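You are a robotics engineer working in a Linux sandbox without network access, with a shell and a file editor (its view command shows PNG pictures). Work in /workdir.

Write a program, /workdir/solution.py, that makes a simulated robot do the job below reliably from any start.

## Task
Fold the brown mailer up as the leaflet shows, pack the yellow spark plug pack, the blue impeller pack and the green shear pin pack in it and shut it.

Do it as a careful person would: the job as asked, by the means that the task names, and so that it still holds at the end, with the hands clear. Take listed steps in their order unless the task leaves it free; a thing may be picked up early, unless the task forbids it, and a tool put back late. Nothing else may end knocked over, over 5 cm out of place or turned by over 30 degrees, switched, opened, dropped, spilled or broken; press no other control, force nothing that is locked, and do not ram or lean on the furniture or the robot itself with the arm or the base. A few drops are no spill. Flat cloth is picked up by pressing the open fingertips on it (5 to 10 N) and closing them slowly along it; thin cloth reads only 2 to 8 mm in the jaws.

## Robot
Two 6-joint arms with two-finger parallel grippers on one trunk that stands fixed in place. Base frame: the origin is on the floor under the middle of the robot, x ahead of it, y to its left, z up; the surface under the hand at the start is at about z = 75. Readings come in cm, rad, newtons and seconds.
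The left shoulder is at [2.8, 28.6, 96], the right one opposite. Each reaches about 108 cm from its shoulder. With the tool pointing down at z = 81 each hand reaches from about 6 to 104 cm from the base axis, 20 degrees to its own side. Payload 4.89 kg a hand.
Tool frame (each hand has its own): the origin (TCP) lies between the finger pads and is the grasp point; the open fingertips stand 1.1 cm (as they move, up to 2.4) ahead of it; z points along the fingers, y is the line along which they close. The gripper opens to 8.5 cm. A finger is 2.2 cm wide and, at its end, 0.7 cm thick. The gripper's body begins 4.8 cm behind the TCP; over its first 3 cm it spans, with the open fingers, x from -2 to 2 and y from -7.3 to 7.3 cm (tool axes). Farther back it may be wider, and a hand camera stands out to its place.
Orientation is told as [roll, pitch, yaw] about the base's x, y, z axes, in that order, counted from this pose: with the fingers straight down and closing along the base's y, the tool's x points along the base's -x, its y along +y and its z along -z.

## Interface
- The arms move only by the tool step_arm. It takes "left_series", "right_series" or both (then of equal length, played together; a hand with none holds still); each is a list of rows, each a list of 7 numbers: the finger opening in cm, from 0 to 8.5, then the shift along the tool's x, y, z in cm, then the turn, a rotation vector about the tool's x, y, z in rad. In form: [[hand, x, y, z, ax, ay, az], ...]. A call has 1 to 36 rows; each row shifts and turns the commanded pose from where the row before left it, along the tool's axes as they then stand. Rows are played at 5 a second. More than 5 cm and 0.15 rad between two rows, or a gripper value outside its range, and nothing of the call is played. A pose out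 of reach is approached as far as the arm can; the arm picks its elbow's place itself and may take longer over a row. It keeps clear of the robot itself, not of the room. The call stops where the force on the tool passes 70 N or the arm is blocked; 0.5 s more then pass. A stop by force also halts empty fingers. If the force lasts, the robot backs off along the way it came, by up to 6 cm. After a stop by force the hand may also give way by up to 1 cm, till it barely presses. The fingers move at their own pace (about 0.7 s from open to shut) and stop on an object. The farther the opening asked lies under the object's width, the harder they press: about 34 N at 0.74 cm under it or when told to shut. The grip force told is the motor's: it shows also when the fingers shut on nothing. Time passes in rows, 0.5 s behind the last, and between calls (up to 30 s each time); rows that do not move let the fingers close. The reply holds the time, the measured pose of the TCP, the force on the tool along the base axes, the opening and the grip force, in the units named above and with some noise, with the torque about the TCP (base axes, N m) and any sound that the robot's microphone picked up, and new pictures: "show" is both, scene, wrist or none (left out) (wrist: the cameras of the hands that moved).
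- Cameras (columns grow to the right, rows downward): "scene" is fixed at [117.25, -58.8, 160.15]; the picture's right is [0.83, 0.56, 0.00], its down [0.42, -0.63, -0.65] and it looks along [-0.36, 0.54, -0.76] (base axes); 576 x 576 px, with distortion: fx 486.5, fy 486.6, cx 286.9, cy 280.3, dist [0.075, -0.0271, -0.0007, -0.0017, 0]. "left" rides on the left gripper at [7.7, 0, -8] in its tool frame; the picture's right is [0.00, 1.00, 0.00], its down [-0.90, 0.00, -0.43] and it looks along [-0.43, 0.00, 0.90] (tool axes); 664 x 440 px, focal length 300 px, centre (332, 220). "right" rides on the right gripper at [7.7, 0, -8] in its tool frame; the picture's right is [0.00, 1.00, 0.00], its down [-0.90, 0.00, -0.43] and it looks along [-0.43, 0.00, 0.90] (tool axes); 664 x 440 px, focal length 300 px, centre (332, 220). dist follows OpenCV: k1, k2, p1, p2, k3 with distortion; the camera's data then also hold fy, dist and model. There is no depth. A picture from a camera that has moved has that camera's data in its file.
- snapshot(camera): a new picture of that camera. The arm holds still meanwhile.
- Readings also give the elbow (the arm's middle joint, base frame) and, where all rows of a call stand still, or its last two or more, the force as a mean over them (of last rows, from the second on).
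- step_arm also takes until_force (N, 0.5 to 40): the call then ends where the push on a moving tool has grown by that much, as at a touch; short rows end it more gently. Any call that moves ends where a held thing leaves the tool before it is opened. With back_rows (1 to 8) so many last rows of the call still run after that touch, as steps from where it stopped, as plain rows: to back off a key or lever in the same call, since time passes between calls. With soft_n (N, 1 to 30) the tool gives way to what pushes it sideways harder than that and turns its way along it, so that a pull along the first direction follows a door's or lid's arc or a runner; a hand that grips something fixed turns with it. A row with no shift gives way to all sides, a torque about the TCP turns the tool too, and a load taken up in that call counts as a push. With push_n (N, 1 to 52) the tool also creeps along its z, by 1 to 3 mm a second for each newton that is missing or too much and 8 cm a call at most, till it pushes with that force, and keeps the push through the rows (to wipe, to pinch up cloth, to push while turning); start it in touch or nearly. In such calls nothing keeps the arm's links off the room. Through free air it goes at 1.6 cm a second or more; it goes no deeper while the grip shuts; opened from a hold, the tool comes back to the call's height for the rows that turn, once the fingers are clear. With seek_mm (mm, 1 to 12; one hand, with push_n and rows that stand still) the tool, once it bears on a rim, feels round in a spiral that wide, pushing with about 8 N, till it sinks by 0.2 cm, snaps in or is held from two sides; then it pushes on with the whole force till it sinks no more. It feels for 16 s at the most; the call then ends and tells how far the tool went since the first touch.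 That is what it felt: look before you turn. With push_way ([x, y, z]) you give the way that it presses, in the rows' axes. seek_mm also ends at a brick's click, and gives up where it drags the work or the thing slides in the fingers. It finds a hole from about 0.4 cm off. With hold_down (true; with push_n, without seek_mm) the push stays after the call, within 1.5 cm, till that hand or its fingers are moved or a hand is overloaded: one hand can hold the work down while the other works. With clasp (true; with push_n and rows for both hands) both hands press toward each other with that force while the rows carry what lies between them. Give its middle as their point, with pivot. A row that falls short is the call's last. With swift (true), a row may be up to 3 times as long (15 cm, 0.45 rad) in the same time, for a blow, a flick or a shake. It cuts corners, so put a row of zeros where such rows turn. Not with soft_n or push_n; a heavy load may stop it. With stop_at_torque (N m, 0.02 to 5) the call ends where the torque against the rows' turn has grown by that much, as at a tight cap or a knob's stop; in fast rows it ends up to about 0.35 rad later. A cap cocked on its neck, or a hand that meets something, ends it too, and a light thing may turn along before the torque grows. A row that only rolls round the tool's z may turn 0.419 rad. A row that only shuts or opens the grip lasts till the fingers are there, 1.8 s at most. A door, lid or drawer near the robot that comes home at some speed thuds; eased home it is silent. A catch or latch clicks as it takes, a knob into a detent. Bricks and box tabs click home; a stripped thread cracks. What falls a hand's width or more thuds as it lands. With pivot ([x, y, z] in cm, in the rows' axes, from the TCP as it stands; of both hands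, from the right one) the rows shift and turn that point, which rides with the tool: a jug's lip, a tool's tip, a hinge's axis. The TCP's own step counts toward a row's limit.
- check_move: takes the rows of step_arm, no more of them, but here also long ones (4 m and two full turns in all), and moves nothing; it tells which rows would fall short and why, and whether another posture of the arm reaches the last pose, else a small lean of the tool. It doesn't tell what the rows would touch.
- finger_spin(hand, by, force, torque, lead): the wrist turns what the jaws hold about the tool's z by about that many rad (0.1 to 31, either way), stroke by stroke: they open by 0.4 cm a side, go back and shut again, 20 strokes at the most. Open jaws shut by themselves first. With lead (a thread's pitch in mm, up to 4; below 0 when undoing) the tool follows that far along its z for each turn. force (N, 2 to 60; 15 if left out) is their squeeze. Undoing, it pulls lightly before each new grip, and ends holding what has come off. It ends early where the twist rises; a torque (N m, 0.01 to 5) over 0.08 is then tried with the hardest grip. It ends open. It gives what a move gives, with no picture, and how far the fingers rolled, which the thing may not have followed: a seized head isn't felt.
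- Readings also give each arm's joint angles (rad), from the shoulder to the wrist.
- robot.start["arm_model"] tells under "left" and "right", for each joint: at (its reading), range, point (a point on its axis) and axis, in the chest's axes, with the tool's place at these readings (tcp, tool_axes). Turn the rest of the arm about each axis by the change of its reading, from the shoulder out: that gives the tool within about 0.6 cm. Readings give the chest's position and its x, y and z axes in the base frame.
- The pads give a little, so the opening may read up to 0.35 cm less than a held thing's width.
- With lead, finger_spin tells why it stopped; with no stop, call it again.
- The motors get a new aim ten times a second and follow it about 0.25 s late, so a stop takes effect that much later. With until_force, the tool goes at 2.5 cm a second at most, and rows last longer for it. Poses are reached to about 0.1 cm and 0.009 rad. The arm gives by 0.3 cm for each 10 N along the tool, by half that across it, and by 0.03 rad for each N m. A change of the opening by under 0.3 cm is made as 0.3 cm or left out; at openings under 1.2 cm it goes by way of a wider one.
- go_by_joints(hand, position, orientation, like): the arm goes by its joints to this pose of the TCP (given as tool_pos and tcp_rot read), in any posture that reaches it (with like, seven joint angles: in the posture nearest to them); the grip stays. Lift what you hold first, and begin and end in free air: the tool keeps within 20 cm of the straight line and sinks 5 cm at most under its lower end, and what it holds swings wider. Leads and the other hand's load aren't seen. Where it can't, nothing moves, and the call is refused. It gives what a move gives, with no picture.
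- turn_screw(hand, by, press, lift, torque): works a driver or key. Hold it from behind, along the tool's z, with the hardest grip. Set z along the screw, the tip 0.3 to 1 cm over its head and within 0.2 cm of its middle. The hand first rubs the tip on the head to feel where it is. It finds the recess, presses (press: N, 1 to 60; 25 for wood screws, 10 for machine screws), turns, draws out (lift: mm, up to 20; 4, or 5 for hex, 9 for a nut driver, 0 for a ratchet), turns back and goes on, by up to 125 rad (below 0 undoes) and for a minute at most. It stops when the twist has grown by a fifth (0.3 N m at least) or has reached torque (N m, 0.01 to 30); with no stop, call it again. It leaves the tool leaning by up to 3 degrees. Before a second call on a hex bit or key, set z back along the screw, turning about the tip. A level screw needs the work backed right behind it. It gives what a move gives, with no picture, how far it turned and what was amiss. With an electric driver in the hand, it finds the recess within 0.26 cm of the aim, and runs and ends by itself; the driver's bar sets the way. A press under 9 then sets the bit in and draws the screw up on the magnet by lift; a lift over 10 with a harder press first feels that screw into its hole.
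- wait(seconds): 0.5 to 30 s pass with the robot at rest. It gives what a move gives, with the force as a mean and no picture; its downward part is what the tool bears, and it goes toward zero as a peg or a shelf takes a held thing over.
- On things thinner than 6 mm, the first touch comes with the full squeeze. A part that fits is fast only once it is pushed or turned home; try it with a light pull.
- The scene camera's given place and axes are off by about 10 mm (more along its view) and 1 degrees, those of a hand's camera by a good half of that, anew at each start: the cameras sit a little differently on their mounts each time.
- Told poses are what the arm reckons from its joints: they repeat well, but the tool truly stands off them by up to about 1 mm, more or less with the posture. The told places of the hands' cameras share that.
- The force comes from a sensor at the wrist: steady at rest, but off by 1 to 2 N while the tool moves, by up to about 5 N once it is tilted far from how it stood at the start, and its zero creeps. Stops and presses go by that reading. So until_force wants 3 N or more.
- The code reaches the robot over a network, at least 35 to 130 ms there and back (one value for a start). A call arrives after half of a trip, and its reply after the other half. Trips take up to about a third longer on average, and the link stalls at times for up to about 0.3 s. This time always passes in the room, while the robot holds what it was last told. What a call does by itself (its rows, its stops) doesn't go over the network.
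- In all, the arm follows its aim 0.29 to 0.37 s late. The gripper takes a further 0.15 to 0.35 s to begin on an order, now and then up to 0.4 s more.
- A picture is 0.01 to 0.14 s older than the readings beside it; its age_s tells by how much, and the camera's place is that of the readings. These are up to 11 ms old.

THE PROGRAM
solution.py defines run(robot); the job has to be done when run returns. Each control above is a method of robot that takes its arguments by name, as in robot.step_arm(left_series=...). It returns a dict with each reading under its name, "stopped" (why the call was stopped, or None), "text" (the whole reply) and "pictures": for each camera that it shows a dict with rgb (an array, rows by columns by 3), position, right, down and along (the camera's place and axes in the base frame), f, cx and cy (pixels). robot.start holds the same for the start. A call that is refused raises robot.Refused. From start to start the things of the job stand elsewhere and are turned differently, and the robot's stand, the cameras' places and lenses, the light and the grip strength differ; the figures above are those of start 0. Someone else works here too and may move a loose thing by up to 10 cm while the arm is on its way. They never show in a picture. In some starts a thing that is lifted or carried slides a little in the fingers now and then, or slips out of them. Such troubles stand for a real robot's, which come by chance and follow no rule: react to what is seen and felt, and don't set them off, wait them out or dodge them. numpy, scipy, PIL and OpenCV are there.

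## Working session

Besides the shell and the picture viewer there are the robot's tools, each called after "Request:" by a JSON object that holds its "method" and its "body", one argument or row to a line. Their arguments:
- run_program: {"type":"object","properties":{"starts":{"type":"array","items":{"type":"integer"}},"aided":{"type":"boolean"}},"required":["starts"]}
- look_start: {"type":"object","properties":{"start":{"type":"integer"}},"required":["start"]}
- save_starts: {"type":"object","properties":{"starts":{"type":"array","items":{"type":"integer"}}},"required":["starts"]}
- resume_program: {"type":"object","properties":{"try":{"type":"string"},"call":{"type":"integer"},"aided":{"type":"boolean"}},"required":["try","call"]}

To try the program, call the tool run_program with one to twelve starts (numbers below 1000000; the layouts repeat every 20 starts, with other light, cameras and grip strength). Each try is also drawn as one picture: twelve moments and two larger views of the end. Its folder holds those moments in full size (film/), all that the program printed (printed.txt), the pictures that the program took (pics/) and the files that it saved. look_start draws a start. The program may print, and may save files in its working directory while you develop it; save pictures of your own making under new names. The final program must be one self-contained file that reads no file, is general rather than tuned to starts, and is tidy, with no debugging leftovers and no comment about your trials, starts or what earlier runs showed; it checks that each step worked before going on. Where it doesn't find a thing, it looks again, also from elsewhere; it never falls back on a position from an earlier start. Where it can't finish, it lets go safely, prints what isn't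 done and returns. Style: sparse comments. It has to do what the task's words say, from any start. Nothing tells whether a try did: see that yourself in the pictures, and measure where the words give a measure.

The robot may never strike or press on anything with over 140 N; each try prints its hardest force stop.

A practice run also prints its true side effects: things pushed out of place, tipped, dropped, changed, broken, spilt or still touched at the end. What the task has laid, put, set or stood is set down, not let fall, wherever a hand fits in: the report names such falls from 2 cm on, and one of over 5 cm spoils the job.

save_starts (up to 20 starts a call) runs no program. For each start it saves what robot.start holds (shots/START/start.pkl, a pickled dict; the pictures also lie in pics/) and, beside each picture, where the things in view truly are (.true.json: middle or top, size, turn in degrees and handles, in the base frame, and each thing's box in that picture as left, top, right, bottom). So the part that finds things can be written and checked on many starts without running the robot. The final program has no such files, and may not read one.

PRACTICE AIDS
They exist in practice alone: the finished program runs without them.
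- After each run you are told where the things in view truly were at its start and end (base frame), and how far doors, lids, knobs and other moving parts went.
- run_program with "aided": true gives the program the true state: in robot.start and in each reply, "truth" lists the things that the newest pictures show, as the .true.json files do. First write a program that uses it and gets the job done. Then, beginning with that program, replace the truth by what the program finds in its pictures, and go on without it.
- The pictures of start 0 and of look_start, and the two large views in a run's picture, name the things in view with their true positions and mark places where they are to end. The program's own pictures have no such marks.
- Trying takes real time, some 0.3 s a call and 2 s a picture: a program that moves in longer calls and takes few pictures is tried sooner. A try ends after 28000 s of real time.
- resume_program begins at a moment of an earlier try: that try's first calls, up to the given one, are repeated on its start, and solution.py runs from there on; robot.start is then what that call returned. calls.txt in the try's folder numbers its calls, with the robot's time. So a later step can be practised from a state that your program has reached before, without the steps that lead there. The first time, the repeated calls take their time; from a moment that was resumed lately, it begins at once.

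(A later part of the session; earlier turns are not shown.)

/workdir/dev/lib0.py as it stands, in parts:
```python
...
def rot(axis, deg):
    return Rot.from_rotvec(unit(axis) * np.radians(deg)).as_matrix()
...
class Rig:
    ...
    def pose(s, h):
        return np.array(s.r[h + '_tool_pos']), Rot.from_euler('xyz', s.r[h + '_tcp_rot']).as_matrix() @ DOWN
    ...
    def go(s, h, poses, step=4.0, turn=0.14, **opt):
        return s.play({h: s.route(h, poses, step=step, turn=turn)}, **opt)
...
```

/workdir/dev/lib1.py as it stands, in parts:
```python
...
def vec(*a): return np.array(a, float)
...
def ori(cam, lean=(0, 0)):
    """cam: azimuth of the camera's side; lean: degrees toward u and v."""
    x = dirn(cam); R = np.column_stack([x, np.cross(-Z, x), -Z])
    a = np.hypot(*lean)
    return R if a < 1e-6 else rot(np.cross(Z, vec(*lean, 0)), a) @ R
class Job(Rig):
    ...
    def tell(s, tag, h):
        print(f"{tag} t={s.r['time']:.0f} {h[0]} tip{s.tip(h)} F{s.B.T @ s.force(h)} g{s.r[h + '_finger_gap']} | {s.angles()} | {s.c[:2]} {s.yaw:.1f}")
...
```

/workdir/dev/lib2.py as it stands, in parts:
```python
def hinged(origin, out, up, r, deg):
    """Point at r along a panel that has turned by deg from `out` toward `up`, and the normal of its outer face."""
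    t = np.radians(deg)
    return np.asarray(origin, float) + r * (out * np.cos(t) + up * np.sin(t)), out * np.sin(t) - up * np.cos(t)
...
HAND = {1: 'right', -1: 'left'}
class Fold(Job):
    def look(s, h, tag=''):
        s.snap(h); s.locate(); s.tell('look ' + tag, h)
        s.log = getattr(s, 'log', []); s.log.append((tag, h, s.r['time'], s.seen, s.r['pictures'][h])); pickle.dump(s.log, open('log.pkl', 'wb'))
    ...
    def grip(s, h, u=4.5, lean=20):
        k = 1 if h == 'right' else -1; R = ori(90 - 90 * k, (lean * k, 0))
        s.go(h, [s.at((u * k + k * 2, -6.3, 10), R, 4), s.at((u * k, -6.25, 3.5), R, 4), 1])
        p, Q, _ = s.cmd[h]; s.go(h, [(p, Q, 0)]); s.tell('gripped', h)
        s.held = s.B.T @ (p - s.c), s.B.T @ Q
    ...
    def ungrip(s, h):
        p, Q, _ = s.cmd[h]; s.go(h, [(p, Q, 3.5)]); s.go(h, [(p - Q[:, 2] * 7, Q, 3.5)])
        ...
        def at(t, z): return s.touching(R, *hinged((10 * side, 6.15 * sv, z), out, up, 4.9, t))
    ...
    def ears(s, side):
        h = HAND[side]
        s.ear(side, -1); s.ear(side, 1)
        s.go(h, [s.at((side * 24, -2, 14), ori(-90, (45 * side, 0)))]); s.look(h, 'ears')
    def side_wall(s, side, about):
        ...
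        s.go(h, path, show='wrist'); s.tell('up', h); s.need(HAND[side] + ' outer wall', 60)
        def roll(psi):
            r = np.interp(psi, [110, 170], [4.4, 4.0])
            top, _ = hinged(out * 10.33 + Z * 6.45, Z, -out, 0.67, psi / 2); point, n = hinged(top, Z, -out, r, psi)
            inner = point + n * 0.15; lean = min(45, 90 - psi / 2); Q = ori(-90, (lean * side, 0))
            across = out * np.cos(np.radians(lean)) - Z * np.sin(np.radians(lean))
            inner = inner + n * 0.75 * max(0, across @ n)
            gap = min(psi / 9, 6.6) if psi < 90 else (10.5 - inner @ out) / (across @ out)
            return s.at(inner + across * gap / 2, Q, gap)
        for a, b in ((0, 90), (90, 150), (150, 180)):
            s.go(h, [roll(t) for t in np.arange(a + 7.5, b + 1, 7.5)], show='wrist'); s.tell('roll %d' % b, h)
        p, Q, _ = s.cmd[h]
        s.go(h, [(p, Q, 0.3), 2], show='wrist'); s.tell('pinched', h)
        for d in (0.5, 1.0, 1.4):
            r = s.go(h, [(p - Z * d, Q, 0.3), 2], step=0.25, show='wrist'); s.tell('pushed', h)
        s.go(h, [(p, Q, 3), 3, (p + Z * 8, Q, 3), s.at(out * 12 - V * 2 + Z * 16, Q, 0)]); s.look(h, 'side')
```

Request:
{"method": "resume_program", "body": {
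  "try": "runs/034_start2",
  "call": 56,
  "aided": true
}}

```text
start 2: the program ran to its end; ended at 170 s after 9 calls; force stops 0; side effects: spares front is still touched; picture: runs/035_start2/film.png
truly, at the start (base frame, cm): brown mailer middle [46.3, 17.7, 75.1], turned -74.0 degrees; yellow spark plug pack middle [59.5, -17.5, 77.1], turned -91.0 degrees; brown mailer inside top [46.6, 17.8, 75.3], turned -74.0 degrees; blue impeller pack middle [52.5, -17.4, 77.2], turned -91.0 degrees; green shear pin pack middle [44.5, -17.2, 76.9], turned -91.0 degrees; brown mailer lid middle [64.0, 22.9, 75.1], turned to -0.0 degrees (shut 90.0, open 0.0); brown mailer tuck flap middle [72.4, 25.4, 75.1], turned to -0.0 degrees (shut 90.0, open 0.0); spares board middle [51.0, -17.3, 75.4], turned -91.0 degrees; mailer leaflet middle [91.1, 19.5, 88.3], turned -93.0 degrees; brown mailer right lid wing middle [67.3, 11.9, 75.1], turned to 0.0 degrees (shut 90.0, open 0.0); brown mailer left lid wing middle [60.8, 34.0, 75.1], turned to 0.0 degrees (shut 90.0, open 0.0); brown mailer back wall middle [55.2, 20.3, 75.1], turned to -0.0 degrees (shut 90.0, open 0.0); used spark plug middle [62.4, -49.5, 79.4], turned 180.0 degrees; used spark plug middle [66.0, -49.5, 79.4], turned 180.0 degrees; brown mailer right back ear middle [58.6, 8.1, 75.1], turned to 0.0 degrees (shut 90.0, open 0.0); brown mailer left back ear middle [51.5, 32.5, 75.1], turned to 0.0 degrees (shut 90.0, open 0.0)
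truly, at the end (base frame, cm): brown mailer middle [46.3, 20.0, 75.2], turned -90.0 degrees; yellow spark plug pack middle [59.5, -17.5, 77.1], turned -91.0 degrees; brown mailer inside top [46.7, 20.0, 75.4], turned -90.0 degrees; blue impeller pack middle [52.5, -17.4, 77.2], turned -91.0 degrees; green shear pin pack middle [44.5, -17.2, 76.9], turned -91.0 degrees; brown mailer front wall middle [40.1, 20.0, 78.4], turned to 89.7 degrees (shut 90.0, open 0.0); brown mailer left front ear middle [39.7, 32.7, 78.3], turned to -8.2 degrees (shut 90.0, open 0.0); brown mailer right lid wing middle [52.9, 8.4, 87.5], turned to 1.4 degrees (shut 90.0, open 0.0); brown mailer left outer wall middle [46.3, 33.5, 75.3], turned to 0.6 degrees (shut 90.0, open 0.0); brown mailer right wall top middle [46.3, 9.9, 81.5], turned to 79.7 degrees (shut 90.0, open 0.0); brown mailer back wall middle [52.6, 20.0, 78.4], turned to 87.8 degrees (shut 90.0, open 0.0); brown mailer left wall top middle [46.3, 37.0, 75.4], turned to 1.2 degrees (shut 90.0, open 0.0); brown mailer tuck flap middle [53.2, 19.9, 96.3], turned to -0.1 degrees (shut 90.0, open 0.0); brown mailer right inner wall middle [46.3, 10.3, 78.5], turned to 99.5 degrees (shut 90.0, open 0.0); brown mailer right outer wall middle [46.3, 9.6, 78.3], turned to 89.6 degrees (shut 90.0, open 0.0); brown mailer lid middle [52.9, 19.9, 87.5], turned to 0.6 degrees (shut 90.0, open 0.0)
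truly, parts that move: brown mailer lid turns from 90 (shut) to 0 (open) degrees: -0 at the start, -0 to 2.1 on the way, 0.6 at the end; brown mailer tuck flap turns from 90 (shut) to 0 (open) degrees: -0 at the start, -0.1 to -0 on the way, -0.1 at the end; brown mailer right lid wing turns from 90 (shut) to 0 (open) degrees: 0 at the start, 0 to 4.1 on the way, 1.4 at the end; brown mailer left lid wing turns from 90 (shut) to 0 (open) degrees: 0 at the start, 0 to 1.1 on the way, 1.1 at the end; brown mailer back wall turns from 90 (shut) to 0 (open) degrees: -0 at the start, -0 to 89.5 on the way, 87.8 at the end; brown mailer right back ear turns from 90 (shut) to 0 (open) degrees: 0 at the start, -41.4 to 147.9 on the way, 89.9 at the end; brown mailer left back ear turns from 90 (shut) to 0 (open) degrees: 0 at the start, -41.4 to 0.2 on the way, -18.7 at the end; brown mailer left inner wall turns from 90 (shut) to 0 (open) degrees: 0.7 at the start, 0.5 to 0.7 on the way, 0.5 at the end
roll 90 t=156 r tip[ 7.61 -0.03  5.01] F[1.9 0.1 3.4] g7.19 | backwall=84 frontwall=90 Lfrontear=-8 Louterwall=1 lid=1 Rbackear=90 Rfrontear=90 Rinnerwall=12 Rlidwing=1 Routerwall=90 Rwalltop=74 | [46.42 19.89] -90.0
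  stopped: stopped in row 6 (right hand): the held thing left the tool; the commanded pose is now the measured one
roll 135 t=158 r tip[ 8.17 -0.03  2.4 ] F[ 0.4 -0.2  2.4] g4.87 | backwall=84 frontwall=90 Lfrontear=-8 Louterwall=1 lid=1 Rbackear=90 Rfrontear=90 Rinnerwall=42 Rlidwing=1 Routerwall=90 Rwalltop=90 | [46.42 19.89] -90.0
roll 180 t=160 r tip[9.74 0.01 1.81] F[-6.6 -0.4  7.6] g1.71 | backwall=85 frontwall=90 Lfrontear=-8 Louterwall=1 Lwalltop=1 Rbackear=89 Rfrontear=90 Rinnerwall=93 Rlidwing=1 Routerwall=89 Rwalltop=77 | [46.42 19.89] -90.0
pinched t=162 r tip[9.99 0.01 1.79] F[ 0.6 -1.2  9.2] g0.93 | backwall=85 frontwall=90 Lfrontear=-8 Louterwall=1 Lwalltop=1 Rbackear=90 Rfrontear=90 Rinnerwall=109 Rlidwing=1 Routerwall=90 Rwalltop=71 | [46.42 19.89] -90.0
  text: ['heard: click, click']
pushed t=164 r tip[9.97 0.05 1.57] F[ 2.3 -3.1 15.4] g0.93 | backwall=86 frontwall=90 Lfrontear=-8 Louterwall=1 Lwalltop=1 Rbackear=90 Rfrontear=90 Rinnerwall=100 Rlidwing=1 Routerwall=90 Rwalltop=80 | [46.42 19.89] -90.0
pushed t=166 r tip[9.96 0.05 1.57] F[ 4.2 -2.7 27.4] g0.93 | backwall=87 frontwall=90 Lfrontear=-8 Louterwall=1 Lwalltop=1 Rbackear=90 Rfrontear=90 Rinnerwall=100 Rlidwing=1 Routerwall=90 Rwalltop=80 | [46.42 19.89] -90.0
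look side t=170 r tip[12.12 -1.9  16.04] F[-0.   0.6 -0.3] g0.0 | backwall=88 frontwall=90 Lfrontear=-8 Louterwall=1 Lwalltop=1 lid=1 Rinnerwall=100 Rlidwing=1 Routerwall=90 Rwalltop=80 | [46.32 20.  ] -90.0
```

```bash
cd /workdir
python3 - <<'EOF'
import re
t=open('/workdir/dev/lib2.py').read()
i=t.index("        def roll(psi):")
t=t[:i]+'''        def roll(psi):
            top, _ = hinged(out * 10.33 + Z * 6.45, Z, -out, 0.67, min(psi * 0.6, 75)); point, n = hinged(top, Z, -out, 5.2, psi)
            inner = point + n * 0.15; lean = np.interp(psi, [0, 60, 90, 120, 150, 170], [45, 45, 35, 25, 10, 0]); Q = ori(-90, (lean * side, 0))
            across = out * np.cos(np.radians(lean)) - Z * np.sin(np.radians(lean))
            inner = inner + n * 0.75 * max(0, across @ n)
            gap = min(psi / 9, 7.5) if psi < 90 else (10.5 - inner @ out) / (across @ out)
            return s.at(inner + across * gap / 2, Q, gap)
        p, Q, _ = roll(180); s.heard = ''
        s.go(h, [roll(t) for t in np.arange(7.5, 181, 7.5)] + [(p, Q, 0), 4], show='wrist'); s.tell('pinched', h)
        for d in (0.5, 1.0, 1.5):
            if s.heard.count('click') >= 2: break
            s.go(h, [(p - Z * d, Q, 0), 2], step=0.25, show='wrist'); s.tell('pushed', h)
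        s.go(h, [(p, Q, 3), 3, (p + Z * 8, Q, 3), s.at(out * 14 - V * 2 + Z * 16, Q, 0)]); s.look(h, 'side')
    def swap(s, h):
        o = 'left' if h == 'right' else 'right'; k = 1 if h == 'right' else -1
        s.go(h, [s.at((16 * k, -6.3, 14), ori(90 - 90 * k, (20 * k, 0)), 4)])
        s.grip(h); s.ungrip(o); s.go(o, [s.at((-20 * k, -6, 14), ori(-90, (-45 * k, 0)))])
'''
open('/workdir/dev/lib2.py','w').write(t)
t=open('/workdir/dev/lib0.py').read()
t=t.replace("        s.r = r\n","        s.r = r; s.heard = getattr(s, 'heard', '') + ' '.join(re.findall(r'heard: .*', r['text']))\n",1)
open('/workdir/dev/lib0.py','w').write(t)
EOF
cat > dev/e18.py <<'EOF'
def run(robot):
    g = Fold(robot); g.c = vec(46.42, 19.89, 75); g.yaw = -90; g.B = rot(Z, -90)
    p, Q = g.pose('left'); g.held = g.B.T @ (p - g.c), g.B.T @ Q; g.cmd['left'] = (p, Q, 0); g.cmd['right'] = (*g.pose('right'), 0)
    try:
        g.swap('right'); g.ears(-1); g.side_wall(-1, 20); g.swap('left'); g.side_wall(1, 10.5)
        g.ungrip('left'); g.go('left', [g.at((-16, -8, 18), ori(-90), 8.5)]); g.look('left', 'done')
    except SystemError as e: print('failed', e)
EOF
cat dev/lib0.py dev/lib1.py dev/lib2.py dev/e18.py > solution.py
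```

```text
(no output)
```

Request:
{"method": "resume_program", "body": {
  "try": "runs/034_start2",
  "call": 51,
  "aided": true
}}

```text
start 2: the program ran to its end; ended at 253 s after 46 calls; force stops 0; side effects: none; picture: runs/036_start2/film.png
truly, at the start (base frame, cm): brown mailer middle [46.3, 17.7, 75.1], turned -74.0 degrees; yellow spark plug pack middle [59.5, -17.5, 77.1], turned -91.0 degrees; brown mailer inside top [46.6, 17.8, 75.3], turned -74.0 degrees; blue impeller pack middle [52.5, -17.4, 77.2], turned -91.0 degrees; green shear pin pack middle [44.5, -17.2, 76.9], turned -91.0 degrees; brown mailer lid middle [64.0, 22.9, 75.1], turned to -0.0 degrees (shut 90.0, open 0.0); brown mailer tuck flap middle [72.4, 25.4, 75.1], turned to -0.0 degrees (shut 90.0, open 0.0); spares board middle [51.0, -17.3, 75.4], turned -91.0 degrees; mailer leaflet middle [91.1, 19.5, 88.3], turned -93.0 degrees; brown mailer right lid wing middle [67.3, 11.9, 75.1], turned to 0.0 degrees (shut 90.0, open 0.0); brown mailer left lid wing middle [60.8, 34.0, 75.1], turned to 0.0 degrees (shut 90.0, open 0.0); brown mailer back wall middle [55.2, 20.3, 75.1], turned to -0.0 degrees (shut 90.0, open 0.0); used spark plug middle [62.4, -49.5, 79.4], turned 180.0 degrees; used spark plug middle [66.0, -49.5, 79.4], turned 180.0 degrees; brown mailer right back ear middle [58.6, 8.1, 75.1], turned to 0.0 degrees (shut 90.0, open 0.0); brown mailer left back ear middle [51.5, 32.5, 75.1], turned to 0.0 degrees (shut 90.0, open 0.0)
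truly, at the end (base frame, cm): brown mailer middle [46.1, 20.0, 75.1], turned -90.0 degrees; yellow spark plug pack middle [59.5, -17.5, 77.1], turned -91.0 degrees; brown mailer inside top [46.5, 20.0, 75.3], turned -90.0 degrees; blue impeller pack middle [52.5, -17.4, 77.2], turned -91.0 degrees; green shear pin pack middle [44.5, -17.2, 76.9], turned -91.0 degrees; brown mailer right lid wing middle [52.6, 8.5, 87.5], turned to 1.3 degrees (shut 90.0, open 0.0); brown mailer right wall top middle [46.1, 10.0, 81.5], turned to 80.9 degrees (shut 90.0, open 0.0); brown mailer left inner wall middle [46.1, 31.8, 82.5], turned to 38.8 degrees (shut 90.0, open 0.0); brown mailer right outer wall middle [46.1, 9.7, 78.3], turned to 89.6 degrees (shut 90.0, open 0.0); brown mailer right inner wall middle [46.1, 10.4, 78.5], turned to 98.3 degrees (shut 90.0, open 0.0); brown mailer left wall top middle [46.1, 34.3, 80.3], turned to 54.1 degrees (shut 90.0, open 0.0); brown mailer left lid wing middle [52.6, 31.5, 87.5], turned to 1.0 degrees (shut 90.0, open 0.0); brown mailer right back ear middle [49.6, 10.0, 78.3], turned to 89.5 degrees (shut 90.0, open 0.0); brown mailer tuck flap middle [52.9, 20.0, 96.2], turned to -0.1 degrees (shut 90.0, open 0.0); brown mailer lid middle [52.6, 20.0, 87.4], turned to 0.4 degrees (shut 90.0, open 0.0); brown mailer left front ear middle [42.7, 30.1, 78.2], turned to 87.0 degrees (shut 90.0, open 0.0)
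truly, parts that move: brown mailer lid turns from 90 (shut) to 0 (open) degrees: -0 at the start, -0 to 2.1 on the way, 0.4 at the end; brown mailer tuck flap turns from 90 (shut) to 0 (open) degrees: -0 at the start, -0.1 to -0 on the way, -0.1 at the end; brown mailer right lid wing turns from 90 (shut) to 0 (open) degrees: 0 at the start, 0 to 4.1 on the way, 1.3 at the end; brown mailer left lid wing turns from 90 (shut) to 0 (open) degrees: 0 at the start, 0 to 1.1 on the way, 1 at the end; brown mailer back wall turns from 90 (shut) to 0 (open) degrees: -0 at the start, -0 to 89.5 on the way, 87.9 at the end; brown mailer right back ear turns from 90 (shut) to 0 (open) degrees: 0 at the start, -41.4 to 147.9 on the way, 89.5 at the end; brown mailer left back ear turns from 90 (shut) to 0 (open) degrees: 0 at the start, -41.4 to 150.4 on the way, 88 at the end; brown mailer left inner wall turns from 90 (shut) to 0 (open) degrees: 0.7 at the start, 0.4 to 69.4 on the way, 38.8 at the end
 -90.0
pushed t=206 l tip[-9.63  0.08  1.97] F[12.4 -9.5 42.4] g2.33 | backwall=86 frontwall=90 Lbackear=89 Lfrontear=90 Linnerwall=68 Llidwing=1 Louterwall=89 Lwalltop=94 Rbackear=86 Rfrontear=88 Routerwall=1 | [46.28 19.91] -90.0
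pushed t=207 l tip[-9.65  0.09  1.96] F[11.6 -9.6 55.5] g2.29 | backwall=86 frontwall=90 Lbackear=89 Lfrontear=90 Linnerwall=69 Llidwing=1 Louterwall=89 Lwalltop=93 Rbackear=86 Rfrontear=88 Routerwall=1 | [46.28 19.91] -90.0
look side t=212 l tip[-14.01  -1.85  16.08] F[-0.4  0.4  0. ] g0.0 | backwall=85 frontwall=90 Lfrontear=87 Linnerwall=39 Llidwing=1 Lwalltop=54 lid=1 Rbackear=86 Rfrontear=88 Rwalltop=1 | [46.17 19.91] -90.0
gripped t=217 l tip[-4.4  -6.25  3.39] F[-0.1  2.2 -0.8] g0.28 | backwall=85 frontwall=90 Lbackear=88 Lfrontear=87 Linnerwall=39 Louterwall=50 Lwalltop=54 Rbackear=86 Rfrontear=88 Rwalltop=1 | [46.17 19.91] -90.0
flap 6.200000000000003
up t=231 r tip[11.26  0.01 10.31] F[ 3.  -1.3  1.2] g0.0 | frontwall=90 Lbackear=88 Lfrontear=87 Linnerwall=39 Louterwall=50 Lwalltop=54 Rbackear=88 Rfrontear=89 Rinnerwall=5 Rlidwing=1 Routerwall=83 Rwalltop=6 | [46.17 19.91] -90.0
pinched t=238 r tip[9.94 0.03 1.84] F[ 1.3 -1.1  9.1] g0.93 | frontwall=90 Lfrontear=87 Linnerwall=39 Louterwall=50 Lwalltop=54 Rbackear=90 Rfrontear=90 Rinnerwall=109 Rlidwing=1 Routerwall=90 Rwalltop=72 | [46.17 19.91] -90.0
pushed t=239 r tip[9.94 0.03 1.83] F[ 4.  -3.6 20.9] g0.93 | frontwall=90 Lfrontear=87 Linnerwall=39 Louterwall=50 Lwalltop=54 Rbackear=90 Rfrontear=90 Rinnerwall=108 Rlidwing=1 Routerwall=90 Rwalltop=72 | [46.17 19.91] -90.0
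pushed t=241 r tip[9.92 0.04 1.82] F[ 6.7 -5.8 31.6] g0.93 | frontwall=90 Lfrontear=87 Linnerwall=39 Louterwall=50 Lwalltop=54 Rbackear=90 Rfrontear=90 Rinnerwall=108 Rlidwing=1 Routerwall=90 Rwalltop=73 | [46.17 19.91] -90.0
  text: ['heard: click, click']
pushed t=242 r tip[9.91 0.06 1.69] F[ 6.6 -4.8 40.3] g0.93 | frontwall=90 Lfrontear=87 Linnerwall=39 Louterwall=50 Lwalltop=54 Rbackear=90 Rfrontear=90 Rinnerwall=99 Rlidwing=1 Routerwall=90 Rwalltop=81 | [46.17 19.91] -90.0
look side t=247 r tip[14.01 -1.83 16.06] F[-0.2  0.2 -0.1] g0.0 | backwall=88 frontwall=90 Lbackear=88 Lfrontear=87 Linnerwall=39 Louterwall=50 Lwalltop=54 Rfrontear=90 Rlidwing=1 Routerwall=90 Rwalltop=81 | [46.08 20.  ] -90.0
look done t=252 l tip[-15.92  -7.93  18.08] F[0.6 0.  0.3] g8.53 | Linnerwall=39 Llidwing=1 Lwalltop=54 Rbackear=90 Rfrontear=90 Rinnerwall=98 Rlidwing=1 Routerwall=90 Rwalltop=81 | [46.1  20.02] -90.0
```

```bash
cd /workdir; head -24 runs/036_start2/printed.txt | cut -c1-330; tail -52 runs/036_start2/calls.txt | tr '\n' ';'
```

```text
gripped t=150 r tip[ 4.4  -6.22  3.31] F[0.6 1.6 0.5] g0.31 | backwall=84 frontwall=90 Lbackear=-20 Lfrontear=-8 Lwalltop=-0 lid=1 Rbackear=86 Rfrontear=88 | [46.42 19.89] -90.0
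bent t=162 l tip[-6.33 -2.69  1.69] F[ 0.2  1.  -0.7] g0.0 | backwall=83 frontwall=90 Lbackear=-20 Lfrontear=148 Llidwing=1 Lwalltop=-0 Rbackear=86 Rfrontear=88 | [46.42 19.89] -90.0
held t=168 l tip[-6.34 -2.68  1.69] F[ 0.4  1.  -0.7] g0.0 | backwall=83 frontwall=90 Lbackear=-20 Lfrontear=148 Llidwing=1 Lwalltop=-0 Rbackear=86 Rfrontear=88 | [46.42 19.89] -90.0
off t=171 l tip[-19.01   0.03   6.07] F[ 1.2  0.1 -1.6] g0.0 | backwall=83 frontwall=90 Lbackear=-20 Lfrontear=87 Llidwing=1 Lwalltop=-0 Rbackear=86 Rfrontear=88 | [46.42 19.89] -90.0
bent t=177 l tip[-6.26  2.7   1.68] F[-0.2 -0.1 -2.1] g0.0 | backwall=88 frontwall=90 Lbackear=150 Lfrontear=87 Llidwing=1 Lwalltop=-0 Rbackear=86 Rfrontear=88 | [46.42 19.89] -90.0
held t=183 l tip[-6.27  2.7   1.67] F[-0.  -0.5 -2.1] g0.0 | backwall=88 frontwall=90 Lbackear=150 Lfrontear=87 Llidwing=1 Lwalltop=-0 Rbackear=86 Rfrontear=88 | [46.42 19.89] -90.0
off t=186 l tip[-19.     0.03   6.04] F[ 0.4 -0.5 -2. ] g0.0 | backwall=87 frontwall=90 Lbackear=88 Lfrontear=87 Llidwing=1 Lwalltop=-0 Rbackear=86 Rfrontear=88 | [46.42 19.89] -90.0
look ears t=188 l tip[-23.98  -1.73  14.07] F[ 0.9  0.  -1.8] g0.0 | backwall=86 frontwall=90 Lfrontear=87 Llidwing=1 lid=1 Rbackear=86 Rfrontear=88 Rlidwing=1 | [46.28 19.91] -90.0
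flap 5.599999999999994
up t=196 l tip[-11.38   0.05  10.33] F[-0.4 -0.2 -1.8] g0.0 | backwall=85 frontwall=90 Lbackear=88 Lfrontear=89 Linnerwall=5 Llidwing=1 Louterwall=83 Lwalltop=6 Rbackear=86 Rfrontear=88 Routerwall=1 | [46.28 19.91] -90.0
pinched t=202 l tip[-9.61  0.08  1.98] F[13.8 -2.1 14.3] g2.36 | backwall=86 frontwall=90 Lbackear=89 Lfrontear=90 Linnerwall=66 Llidwing=1 Louterwall=89 Lwalltop=96 Rbackear=86 Rfrontear=88 Routerwall=1 | [46.28 19.91] -90.0
pushed t=204 l tip[-9.62  0.07  1.97] F[12.5 -7.  28.5] g2.33 | backwall=86 frontwall=90 Lbackear=89 Lfrontear=90 Linnerwall=67 Llidwing=1 Louterwall=89 Lwalltop=95 Rbackear=86 Rfrontear=88 Routerwall=1 | [46.28 19.91] -90.0
pushed t=206 l tip[-9.63  0.08  1.97] F[12.4 -9.5 42.4] g2.33 | backwall=86 frontwall=90 Lbackear=89 Lfrontear=90 Linnerwall=68 Llidwing=1 Louterwall=89 Lwalltop=94 Rbackear=86 Rfrontear=88 Routerwall=1 | [46.28 19.91] -90.0
pushed t=207 l tip[-9.65  0.09  1.96] F[11.6 -9.6 55.5] g2.29 | backwall=86 frontwall=90 Lbackear=89 Lfrontear=90 Linnerwall=69 Llidwing=1 Louterwall=89 Lwalltop=93 Rbackear=86 Rfrontear=88 Routerwall=1 | [46.28 19.91] -90.0
look side t=212 l tip[-14.01  -1.85  16.08] F[-0.4  0.4  0. ] g0.0 | backwall=85 frontwall=90 Lfrontear=87 Linnerwall=39 Llidwing=1 Lwalltop=54 lid=1 Rbackear=86 Rfrontear=88 Rwalltop=1 | [46.17 19.91] -90.0
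gripped t=217 l tip[-4.4  -6.25  3.39] F[-0.1  2.2 -0.8] g0.28 | backwall=85 frontwall=90 Lbackear=88 Lfrontear=87 Linnerwall=39 Louterwall=50 Lwalltop=54 Rbackear=86 Rfrontear=88 Rwalltop=1 | [46.17 19.91] -90.0
flap 6.200000000000003
up t=231 r tip[11.26  0.01 10.31] F[ 3.  -1.3  1.2] g0.0 | frontwall=90 Lbackear=88 Lfrontear=87 Linnerwall=39 Louterwall=50 Lwalltop=54 Rbackear=88 Rfrontear=89 Rinnerwall=5 Rlidwing=1 Routerwall=83 Rwalltop=6 | [46.17 19.91] -90.0
pinched t=238 r tip[9.94 0.03 1.84] F[ 1.3 -1.1  9.1] g0.93 | frontwall=90 Lfrontear=87 Linnerwall=39 Louterwall=50 Lwalltop=54 Rbackear=90 Rfrontear=90 Rinnerwall=109 Rlidwing=1 Routerwall=90 Rwalltop=72 | [46.17 19.91] -90.0
pushed t=239 r tip[9.94 0.03 1.83] F[ 4.  -3.6 20.9] g0.93 | frontwall=90 Lfrontear=87 Linnerwall=39 Louterwall=50 Lwalltop=54 Rbackear=90 Rfrontear=90 Rinnerwall=108 Rlidwing=1 Routerwall=90 Rwalltop=72 | [46.17 19.91] -90.0
pushed t=241 r tip[9.92 0.04 1.82] F[ 6.7 -5.8 31.6] g0.93 | frontwall=90 Lfrontear=87 Linnerwall=39 Louterwall=50 Lwalltop=54 Rbackear=90 Rfrontear=90 Rinnerwall=108 Rlidwing=1 Routerwall=90 Rwalltop=73 | [46.17 19.91] -90.0
  text: ['heard: click, click']
pushed t=242 r tip[9.91 0.06 1.69] F[ 6.6 -4.8 40.3] g0.93 | frontwall=90 Lfrontear=87 Linnerwall=39 Louterwall=50 Lwalltop=54 Rbackear=90 Rfrontear=90 Rinnerwall=99 Rlidwing=1 Routerwall=90 Rwalltop=81 | [46.17 19.91] -90.0
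look side t=247 r tip[14.01 -1.83 16.06] F[-0.2  0.2 -0.1] g0.0 | backwall=88 frontwall=90 Lbackear=88 Lfrontear=87 Linnerwall=39 Louterwall=50 Lwalltop=54 Rfrontear=90 Rlidwing=1 Routerwall=90 Rwalltop=81 | [46.08 20.  ] -90.0
46 126.7 s step_arm;47 132.4 s step_arm;48 139.1 s wait;49 142.0 s step_arm;50 143.4 s step_arm;51 143.5 s snapshot;52 146.7 s step_arm;53 148.6 s step_arm;54 150.2 s step_arm;55 151.5 s step_arm;56 152.6 s step_arm;57 155.8 s step_arm;58 161.5 s step_arm;59 168.1 s wait;60 171.1 s step_arm;61 176.8 s step_arm;62 183.4 s wait;63 186.4 s step_arm;64 187.7 s step_arm;65 187.8 s snapshot;66 189.2 s step_arm;67 190.3 s step_arm;68 192.3 s step_arm;69 193.4 s step_arm;70 196.0 s step_arm;71 202.5 s step_arm;72 204.1 s step_arm;73 205.6 s step_arm;74 207.2 s step_arm;75 211.6 s step_arm;76 211.7 s snapshot;77 213.0 s step_arm;78 215.0 s step_arm;79 216.7 s step_arm;80 218.2 s step_arm;81 219.4 s step_arm;82 222.5 s step_arm;83 223.7 s step_arm;84 225.2 s step_arm;85 227.1 s step_arm;86 228.2 s step_arm;87 230.8 s step_arm;88 237.5 s step_arm;89 239.0 s step_arm;90 240.6 s step_arm;91 242.3 s step_arm;92 246.7 s step_arm;93 246.8 s snapshot;94 248.1 s step_arm;95 249.3 s step_arm;96 252.4 s step_arm;97 252.6 s snapshot;
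```

View /workdir/runs/036_start2/film.png

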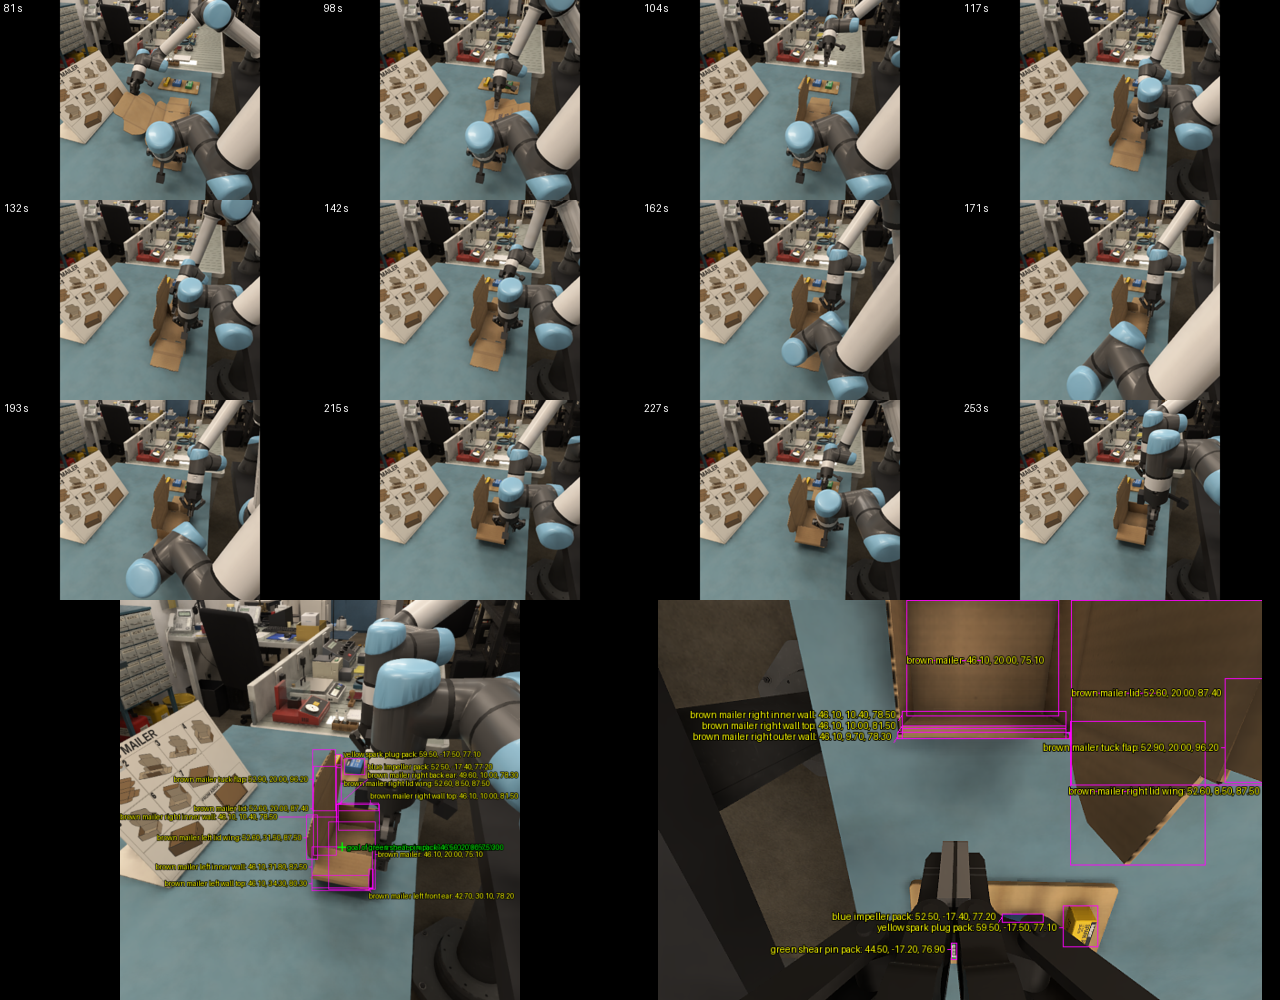

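```bash
cd /workdir
python3 - <<'EOF'
t=open('/workdir/dev/lib2.py').read()
i=t.index("        def roll(psi):"); j=t.index("    def swap(")
t=t[:i]+'''        s.roll(side)
    def roll(s, side):
        h = HAND[side]; out = U * side
        def pinch(inner, lean, gap=None):
            across = out * np.cos(np.radians(lean)) - Z * np.sin(np.radians(lean))
            if gap is None: gap = (10.5 + 3.7 * np.sin(np.radians(max(0, -lean))) - inner @ out) / (across @ out)
            return s.at(inner + across * gap / 2, ori(-90, (lean * side, 0)), gap)
        def roll(psi):
            top, _ = hinged(out * 10.33 + Z * 6.45, Z, -out, 0.67, min(psi * 0.8, 90)); point, n = hinged(top, Z, -out, np.interp(psi, [90, 130], [5.2, 5.5]), psi)
            lean = np.interp(psi, [0, 60, 90, 120, 152], [45, 45, 35, 20, -4])
            inner = point + n * (0.15 + 0.75 * max(0, np.cos(np.radians(psi + lean))))
            return pinch(inner, lean, min(psi / 9, 7.5) if psi < 90 else None)
        s.heard = ''
        s.go(h, [roll(t) for t in np.arange(8, 153, 8)] + [2], show='wrist'); s.tell('rolled', h)
        path = [pinch(out * u + Z * z, lean) for u, z, lean in np.linspace((6.95, 1.53, -4), (9.52, 1.7, 0), 7)[1:]]
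        p, Q, _ = path[-1]
        s.go(h, path + [(p, Q, 0), 3], show='wrist'); s.tell('pinched', h)
        for d in (0.6, 1.2, 1.6):
            if s.heard.count('click') >= 2 or s.r[h + '_finger_gap'] > 1.2: break
            s.go(h, [(p - Z * d, Q, 0), 1], step=0.3, show='wrist'); s.tell('pushed', h)
        s.go(h, [(p, Q, 3), 2, (p + Z * 8, Q, 3), s.at(out * 14 - V * 2 + Z * 16, Q, 0)]); s.look(h, 'side')
'''+t[j:]
open('/workdir/dev/lib2.py','w').write(t)
EOF
cat > dev/e19.py <<'EOF'
def run(robot):
    g = Fold(robot); g.c = vec(46.28, 19.91, 75); g.yaw = -90; g.B = rot(Z, -90)
    g.cmd['left'] = (*g.pose('left'), 0); g.cmd['right'] = (*g.pose('right'), 0)
    try:
        g.roll(-1); g.swap('left'); g.side_wall(1, 10.5)
        g.ungrip('left'); g.go('left', [g.at((-16, -8, 18), ori(-90), 8.5)]); g.look('left', 'done')
    except SystemError as e: print('failed', e)
EOF
cat dev/lib0.py dev/lib1.py dev/lib2.py dev/e19.py > solution.py
```

```text
(no output)
```

Request:
{"method": "resume_program", "body": {
  "try": "runs/036_start2",
  "call": 70,
  "aided": true
}}

```text
start 2: the program ran to its end; ended at 253 s after 28 calls; force stops 0; side effects: none; picture: runs/037_start2/film.png
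truly, at the start (base frame, cm): brown mailer middle [46.3, 17.7, 75.1], turned -74.0 degrees; yellow spark plug pack middle [59.5, -17.5, 77.1], turned -91.0 degrees; brown mailer inside top [46.6, 17.8, 75.3], turned -74.0 degrees; blue impeller pack middle [52.5, -17.4, 77.2], turned -91.0 degrees; green shear pin pack middle [44.5, -17.2, 76.9], turned -91.0 degrees; brown mailer lid middle [64.0, 22.9, 75.1], turned to -0.0 degrees (shut 90.0, open 0.0); brown mailer tuck flap middle [72.4, 25.4, 75.1], turned to -0.0 degrees (shut 90.0, open 0.0); spares board middle [51.0, -17.3, 75.4], turned -91.0 degrees; mailer leaflet middle [91.1, 19.5, 88.3], turned -93.0 degrees; brown mailer right lid wing middle [67.3, 11.9, 75.1], turned to 0.0 degrees (shut 90.0, open 0.0); brown mailer left lid wing middle [60.8, 34.0, 75.1], turned to 0.0 degrees (shut 90.0, open 0.0); brown mailer back wall middle [55.2, 20.3, 75.1], turned to -0.0 degrees (shut 90.0, open 0.0); used spark plug middle [62.4, -49.5, 79.4], turned 180.0 degrees; used spark plug middle [66.0, -49.5, 79.4], turned 180.0 degrees; brown mailer right back ear middle [58.6, 8.1, 75.1], turned to 0.0 degrees (shut 90.0, open 0.0); brown mailer left back ear middle [51.5, 32.5, 75.1], turned to 0.0 degrees (shut 90.0, open 0.0)
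truly, at the end (base frame, cm): brown mailer middle [46.1, 20.0, 75.1], turned -90.0 degrees; yellow spark plug pack middle [59.5, -17.5, 77.1], turned -91.0 degrees; brown mailer inside top [46.5, 20.0, 75.3], turned -90.0 degrees; blue impeller pack middle [52.5, -17.4, 77.2], turned -91.0 degrees; green shear pin pack middle [44.5, -17.2, 76.9], turned -91.0 degrees; brown mailer right lid wing middle [52.4, 8.5, 87.5], turned to 1.3 degrees (shut 90.0, open 0.0); brown mailer right wall top middle [46.2, 9.9, 81.5], turned to 80.5 degrees (shut 90.0, open 0.0); brown mailer right outer wall middle [46.2, 9.6, 78.3], turned to 89.6 degrees (shut 90.0, open 0.0); brown mailer right inner wall middle [46.2, 10.3, 78.5], turned to 98.7 degrees (shut 90.0, open 0.0); brown mailer left wall top middle [46.1, 30.0, 81.5], turned to 81.9 degrees (shut 90.0, open 0.0); brown mailer left lid wing middle [52.3, 31.5, 87.5], turned to 1.0 degrees (shut 90.0, open 0.0); brown mailer tuck flap middle [52.4, 20.0, 96.2], turned to -0.1 degrees (shut 90.0, open 0.0); brown mailer right back ear middle [49.6, 10.0, 78.2], turned to 89.5 degrees (shut 90.0, open 0.0); brown mailer lid middle [52.4, 20.0, 87.4], turned to 0.7 degrees (shut 90.0, open 0.0); brown mailer left outer wall middle [46.1, 30.3, 78.3], turned to 89.6 degrees (shut 90.0, open 0.0); brown mailer left inner wall middle [46.1, 29.6, 78.4], turned to 97.4 degrees (shut 90.0, open 0.0)
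truly, parts that move: brown mailer lid turns from 90 (shut) to 0 (open) degrees: -0 at the start, -0 to 1 on the way, 0.7 at the end; brown mailer tuck flap turns from 90 (shut) to 0 (open) degrees: -0 at the start, -0.1 to -0 on the way, -0.1 at the end; brown mailer right lid wing turns from 90 (shut) to 0 (open) degrees: 0 at the start, 0 to 1.4 on the way, 1.3 at the end; brown mailer left lid wing turns from 90 (shut) to 0 (open) degrees: 0 at the start, 0 to 1.1 on the way, 1 at the end; brown mailer back wall turns from 90 (shut) to 0 (open) degrees: -0 at the start, -0 to 89.2 on the way, 89.2 at the end; brown mailer right back ear turns from 90 (shut) to 0 (open) degrees: 0 at the start, 0 to 90 on the way, 89.5 at the end; brown mailer left back ear turns from 90 (shut) to 0 (open) degrees: 0 at the start, -19.6 to 150.4 on the way, 89.5 at the end; brown mailer front wall turns from 90 (shut) to 0 (open) degrees: 89.7 at the start, 84 to 90.3 on the way, 90 at the end
twall=90 Lbackear=90 Lfrontear=90 Linnerwall=99 Llidwing=1 Louterwall=90 Lwalltop=82 Rbackear=86 Rfrontear=88 Routerwall=1 | [46.28 19.91] -90.0
look side t=211 l tip[-13.97  -1.85  15.94] F[ 0.4  0.6 -0.1] g0.0 | backwall=88 frontwall=90 Lfrontear=90 Llidwing=1 Louterwall=90 Lwalltop=82 lid=1 Rbackear=86 Rfrontear=88 Routerwall=1 Rwalltop=1 | [46.18 19.88] -90.0
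gripped t=216 l tip[-4.34 -6.25  3.32] F[-0.3  2.  -0.8] g0.28 | backwall=88 frontwall=90 Lbackear=90 Lfrontear=90 Linnerwall=97 Louterwall=90 Lwalltop=82 Rbackear=86 Rfrontear=88 Routerwall=1 Rwalltop=1 | [46.18 19.88] -90.0
flap 6.5
up t=230 r tip[11.26  0.03 10.29] F[ 2.7 -0.6  1.3] g0.0 | frontwall=90 Lbackear=90 Lfrontear=90 Linnerwall=97 Louterwall=90 Lwalltop=82 Rbackear=89 Rfrontear=89 Rinnerwall=5 Rlidwing=1 Routerwall=83 Rwalltop=6 | [46.18 19.88] -90.0
rolled t=235 r tip[ 8.84 -0.    1.83] F[-1.6  0.6  1.1] g3.97 | backwall=88 frontwall=90 Lfrontear=90 Linnerwall=97 Louterwall=90 Lwalltop=82 Rbackear=90 Rfrontear=90 Rinnerwall=51 Rlidwing=1 Routerwall=90 Rwalltop=99 | [46.18 19.88] -90.0
pinched t=239 r tip[10.02  0.01  1.81] F[-0.3 -0.4  4.3] g0.93 | frontwall=90 Lbackear=90 Lfrontear=90 Linnerwall=97 Louterwall=90 Lwalltop=82 Rbackear=90 Rfrontear=90 Rinnerwall=110 Rlidwing=1 Routerwall=90 Rwalltop=70 | [46.18 19.88] -90.0
pushed t=240 r tip[10.01  0.02  1.81] F[ 2.7 -2.8 15.6] g0.93 | frontwall=90 Lbackear=90 Lfrontear=90 Linnerwall=97 Louterwall=90 Lwalltop=82 Rbackear=90 Rfrontear=90 Rinnerwall=110 Rlidwing=1 Routerwall=90 Rwalltop=70 | [46.18 19.88] -90.0
pushed t=242 r tip[10.01  0.02  1.8 ] F[ 3.  -6.5 29.1] g0.93 | frontwall=90 Lbackear=90 Lfrontear=90 Linnerwall=97 Louterwall=90 Lwalltop=82 Rbackear=90 Rfrontear=90 Rinnerwall=109 Rlidwing=1 Routerwall=90 Rwalltop=71 | [46.18 19.88] -90.0
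  text: ['heard: click, click']
pushed t=243 r tip[10.    0.05  1.7 ] F[ 4.7 -8.3 36.1] g0.93 | frontwall=90 Lbackear=90 Lfrontear=90 Linnerwall=97 Louterwall=90 Lwalltop=82 Rbackear=90 Rfrontear=90 Rinnerwall=100 Rlidwing=1 Routerwall=90 Rwalltop=80 | [46.18 19.88] -90.0
look side t=247 r tip[13.82 -2.01 16.  ] F[ 0.4  0.2 -0.5] g0.0 | backwall=89 frontwall=90 Lbackear=90 Lfrontear=90 Linnerwall=97 Llidwing=1 Louterwall=90 Lwalltop=82 lid=1 Rlidwing=1 Rwalltop=80 | [46.15 19.97] -89.4
look done t=253 l tip[-15.89  -7.96  17.93] F[ 0.   0.1 -0.3] g8.53 | Lfrontear=90 Llidwing=1 Louterwall=90 Lwalltop=82 lid=1 Rbackear=90 Rinnerwall=99 Rlidwing=1 Routerwall=90 Rwalltop=80 | [46.13 19.97] -89.4
```

```bash
cd /workdir; head -12 runs/037_start2/printed.txt | cut -c1-300; tail -32 runs/037_start2/calls.txt | tr '\n' ';'
```

```text
rolled t=201 l tip[-8.78 -0.    1.85] F[-0.6  1.1  2.6] g3.72 | backwall=86 frontwall=90 Lbackear=90 Lfrontear=90 Linnerwall=53 Llidwing=1 Louterwall=90 Lwalltop=98 Rbackear=86 Rfrontear=88 Routerwall=1 | [46.28 19.91] -90.0
pinched t=204 l tip[-10.     0.03   1.89] F[-1.  -1.2  6. ] g0.93 | backwall=86 frontwall=90 Lbackear=90 Lfrontear=90 Linnerwall=109 Llidwing=1 Louterwall=90 Lwalltop=71 Rbackear=86 Rfrontear=88 Routerwall=1 | [46.28 19.91] -90.0
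pushed t=205 l tip[-10.     0.03   1.88] F[-0.1 -4.8 22.5] g0.93 | backwall=86 frontwall=90 Lbackear=90 Lfrontear=90 Linnerwall=108 Llidwing=1 Louterwall=90 Lwalltop=72 Rbackear=86 Rfrontear=88 Routerwall=1 | [46.28 19.91] -90.0
  text: ['heard: click, click']
pushed t=207 l tip[-9.99  0.04  1.65] F[ 0.2 -6.7 33.5] g0.96 | backwall=87 frontwall=90 Lbackear=90 Lfrontear=90 Linnerwall=99 Llidwing=1 Louterwall=90 Lwalltop=82 Rbackear=86 Rfrontear=88 Routerwall=1 | [46.28 19.91] -90.0
look side t=211 l tip[-13.97  -1.85  15.94] F[ 0.4  0.6 -0.1] g0.0 | backwall=88 frontwall=90 Lfrontear=90 Llidwing=1 Louterwall=90 Lwalltop=82 lid=1 Rbackear=86 Rfrontear=88 Routerwall=1 Rwalltop=1 | [46.18 19.88] -90.0
gripped t=216 l tip[-4.34 -6.25  3.32] F[-0.3  2.  -0.8] g0.28 | backwall=88 frontwall=90 Lbackear=90 Lfrontear=90 Linnerwall=97 Louterwall=90 Lwalltop=82 Rbackear=86 Rfrontear=88 Routerwall=1 Rwalltop=1 | [46.18 19.88] -90.0
flap 6.5
up t=230 r tip[11.26  0.03 10.29] F[ 2.7 -0.6  1.3] g0.0 | frontwall=90 Lbackear=90 Lfrontear=90 Linnerwall=97 Louterwall=90 Lwalltop=82 Rbackear=89 Rfrontear=89 Rinnerwall=5 Rlidwing=1 Routerwall=83 Rwalltop=6 | [46.18 19.88] -90.0
rolled t=235 r tip[ 8.84 -0.    1.83] F[-1.6  0.6  1.1] g3.97 | backwall=88 frontwall=90 Lfrontear=90 Linnerwall=97 Louterwall=90 Lwalltop=82 Rbackear=90 Rfrontear=90 Rinnerwall=51 Rlidwing=1 Routerwall=90 Rwalltop=99 | [46.18 19.88] -90.0
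pinched t=239 r tip[10.02  0.01  1.81] F[-0.3 -0.4  4.3] g0.93 | frontwall=90 Lbackear=90 Lfrontear=90 Linnerwall=97 Louterwall=90 Lwalltop=82 Rbackear=90 Rfrontear=90 Rinnerwall=110 Rlidwing=1 Routerwall=90 Rwalltop=70 | [46.18 19.88] -90.0
pushed t=240 r tip[10.01  0.02  1.81] F[ 2.7 -2.8 15.6] g0.93 | frontwall=90 Lbackear=90 Lfrontear=90 Linnerwall=97 Louterwall=90 Lwalltop=82 Rbackear=90 Rfrontear=90 Rinnerwall=110 Rlidwing=1 Routerwall=90 Rwalltop=70 | [46.18 19.88] -90.0
67 190.3 s step_arm;68 192.3 s step_arm;69 193.4 s step_arm;70 196.0 s step_arm;71 200.9 s step_arm;72 203.8 s step_arm;73 205.2 s step_arm;74 206.8 s step_arm;75 210.9 s step_arm;76 211.0 s snapshot;77 212.4 s step_arm;78 214.3 s step_arm;79 215.9 s step_arm;80 217.4 s step_arm;81 218.6 s step_arm;82 221.7 s step_arm;83 222.9 s step_arm;84 224.2 s step_arm;85 226.1 s step_arm;86 227.3 s step_arm;87 229.8 s step_arm;88 235.4 s step_arm;89 238.6 s step_arm;90 239.9 s step_arm;91 241.5 s step_arm;92 242.8 s step_arm;93 247.0 s step_arm;94 247.1 s snapshot;95 248.6 s step_arm;96 249.8 s step_arm;97 252.9 s step_arm;98 253.0 s snapshot;
```

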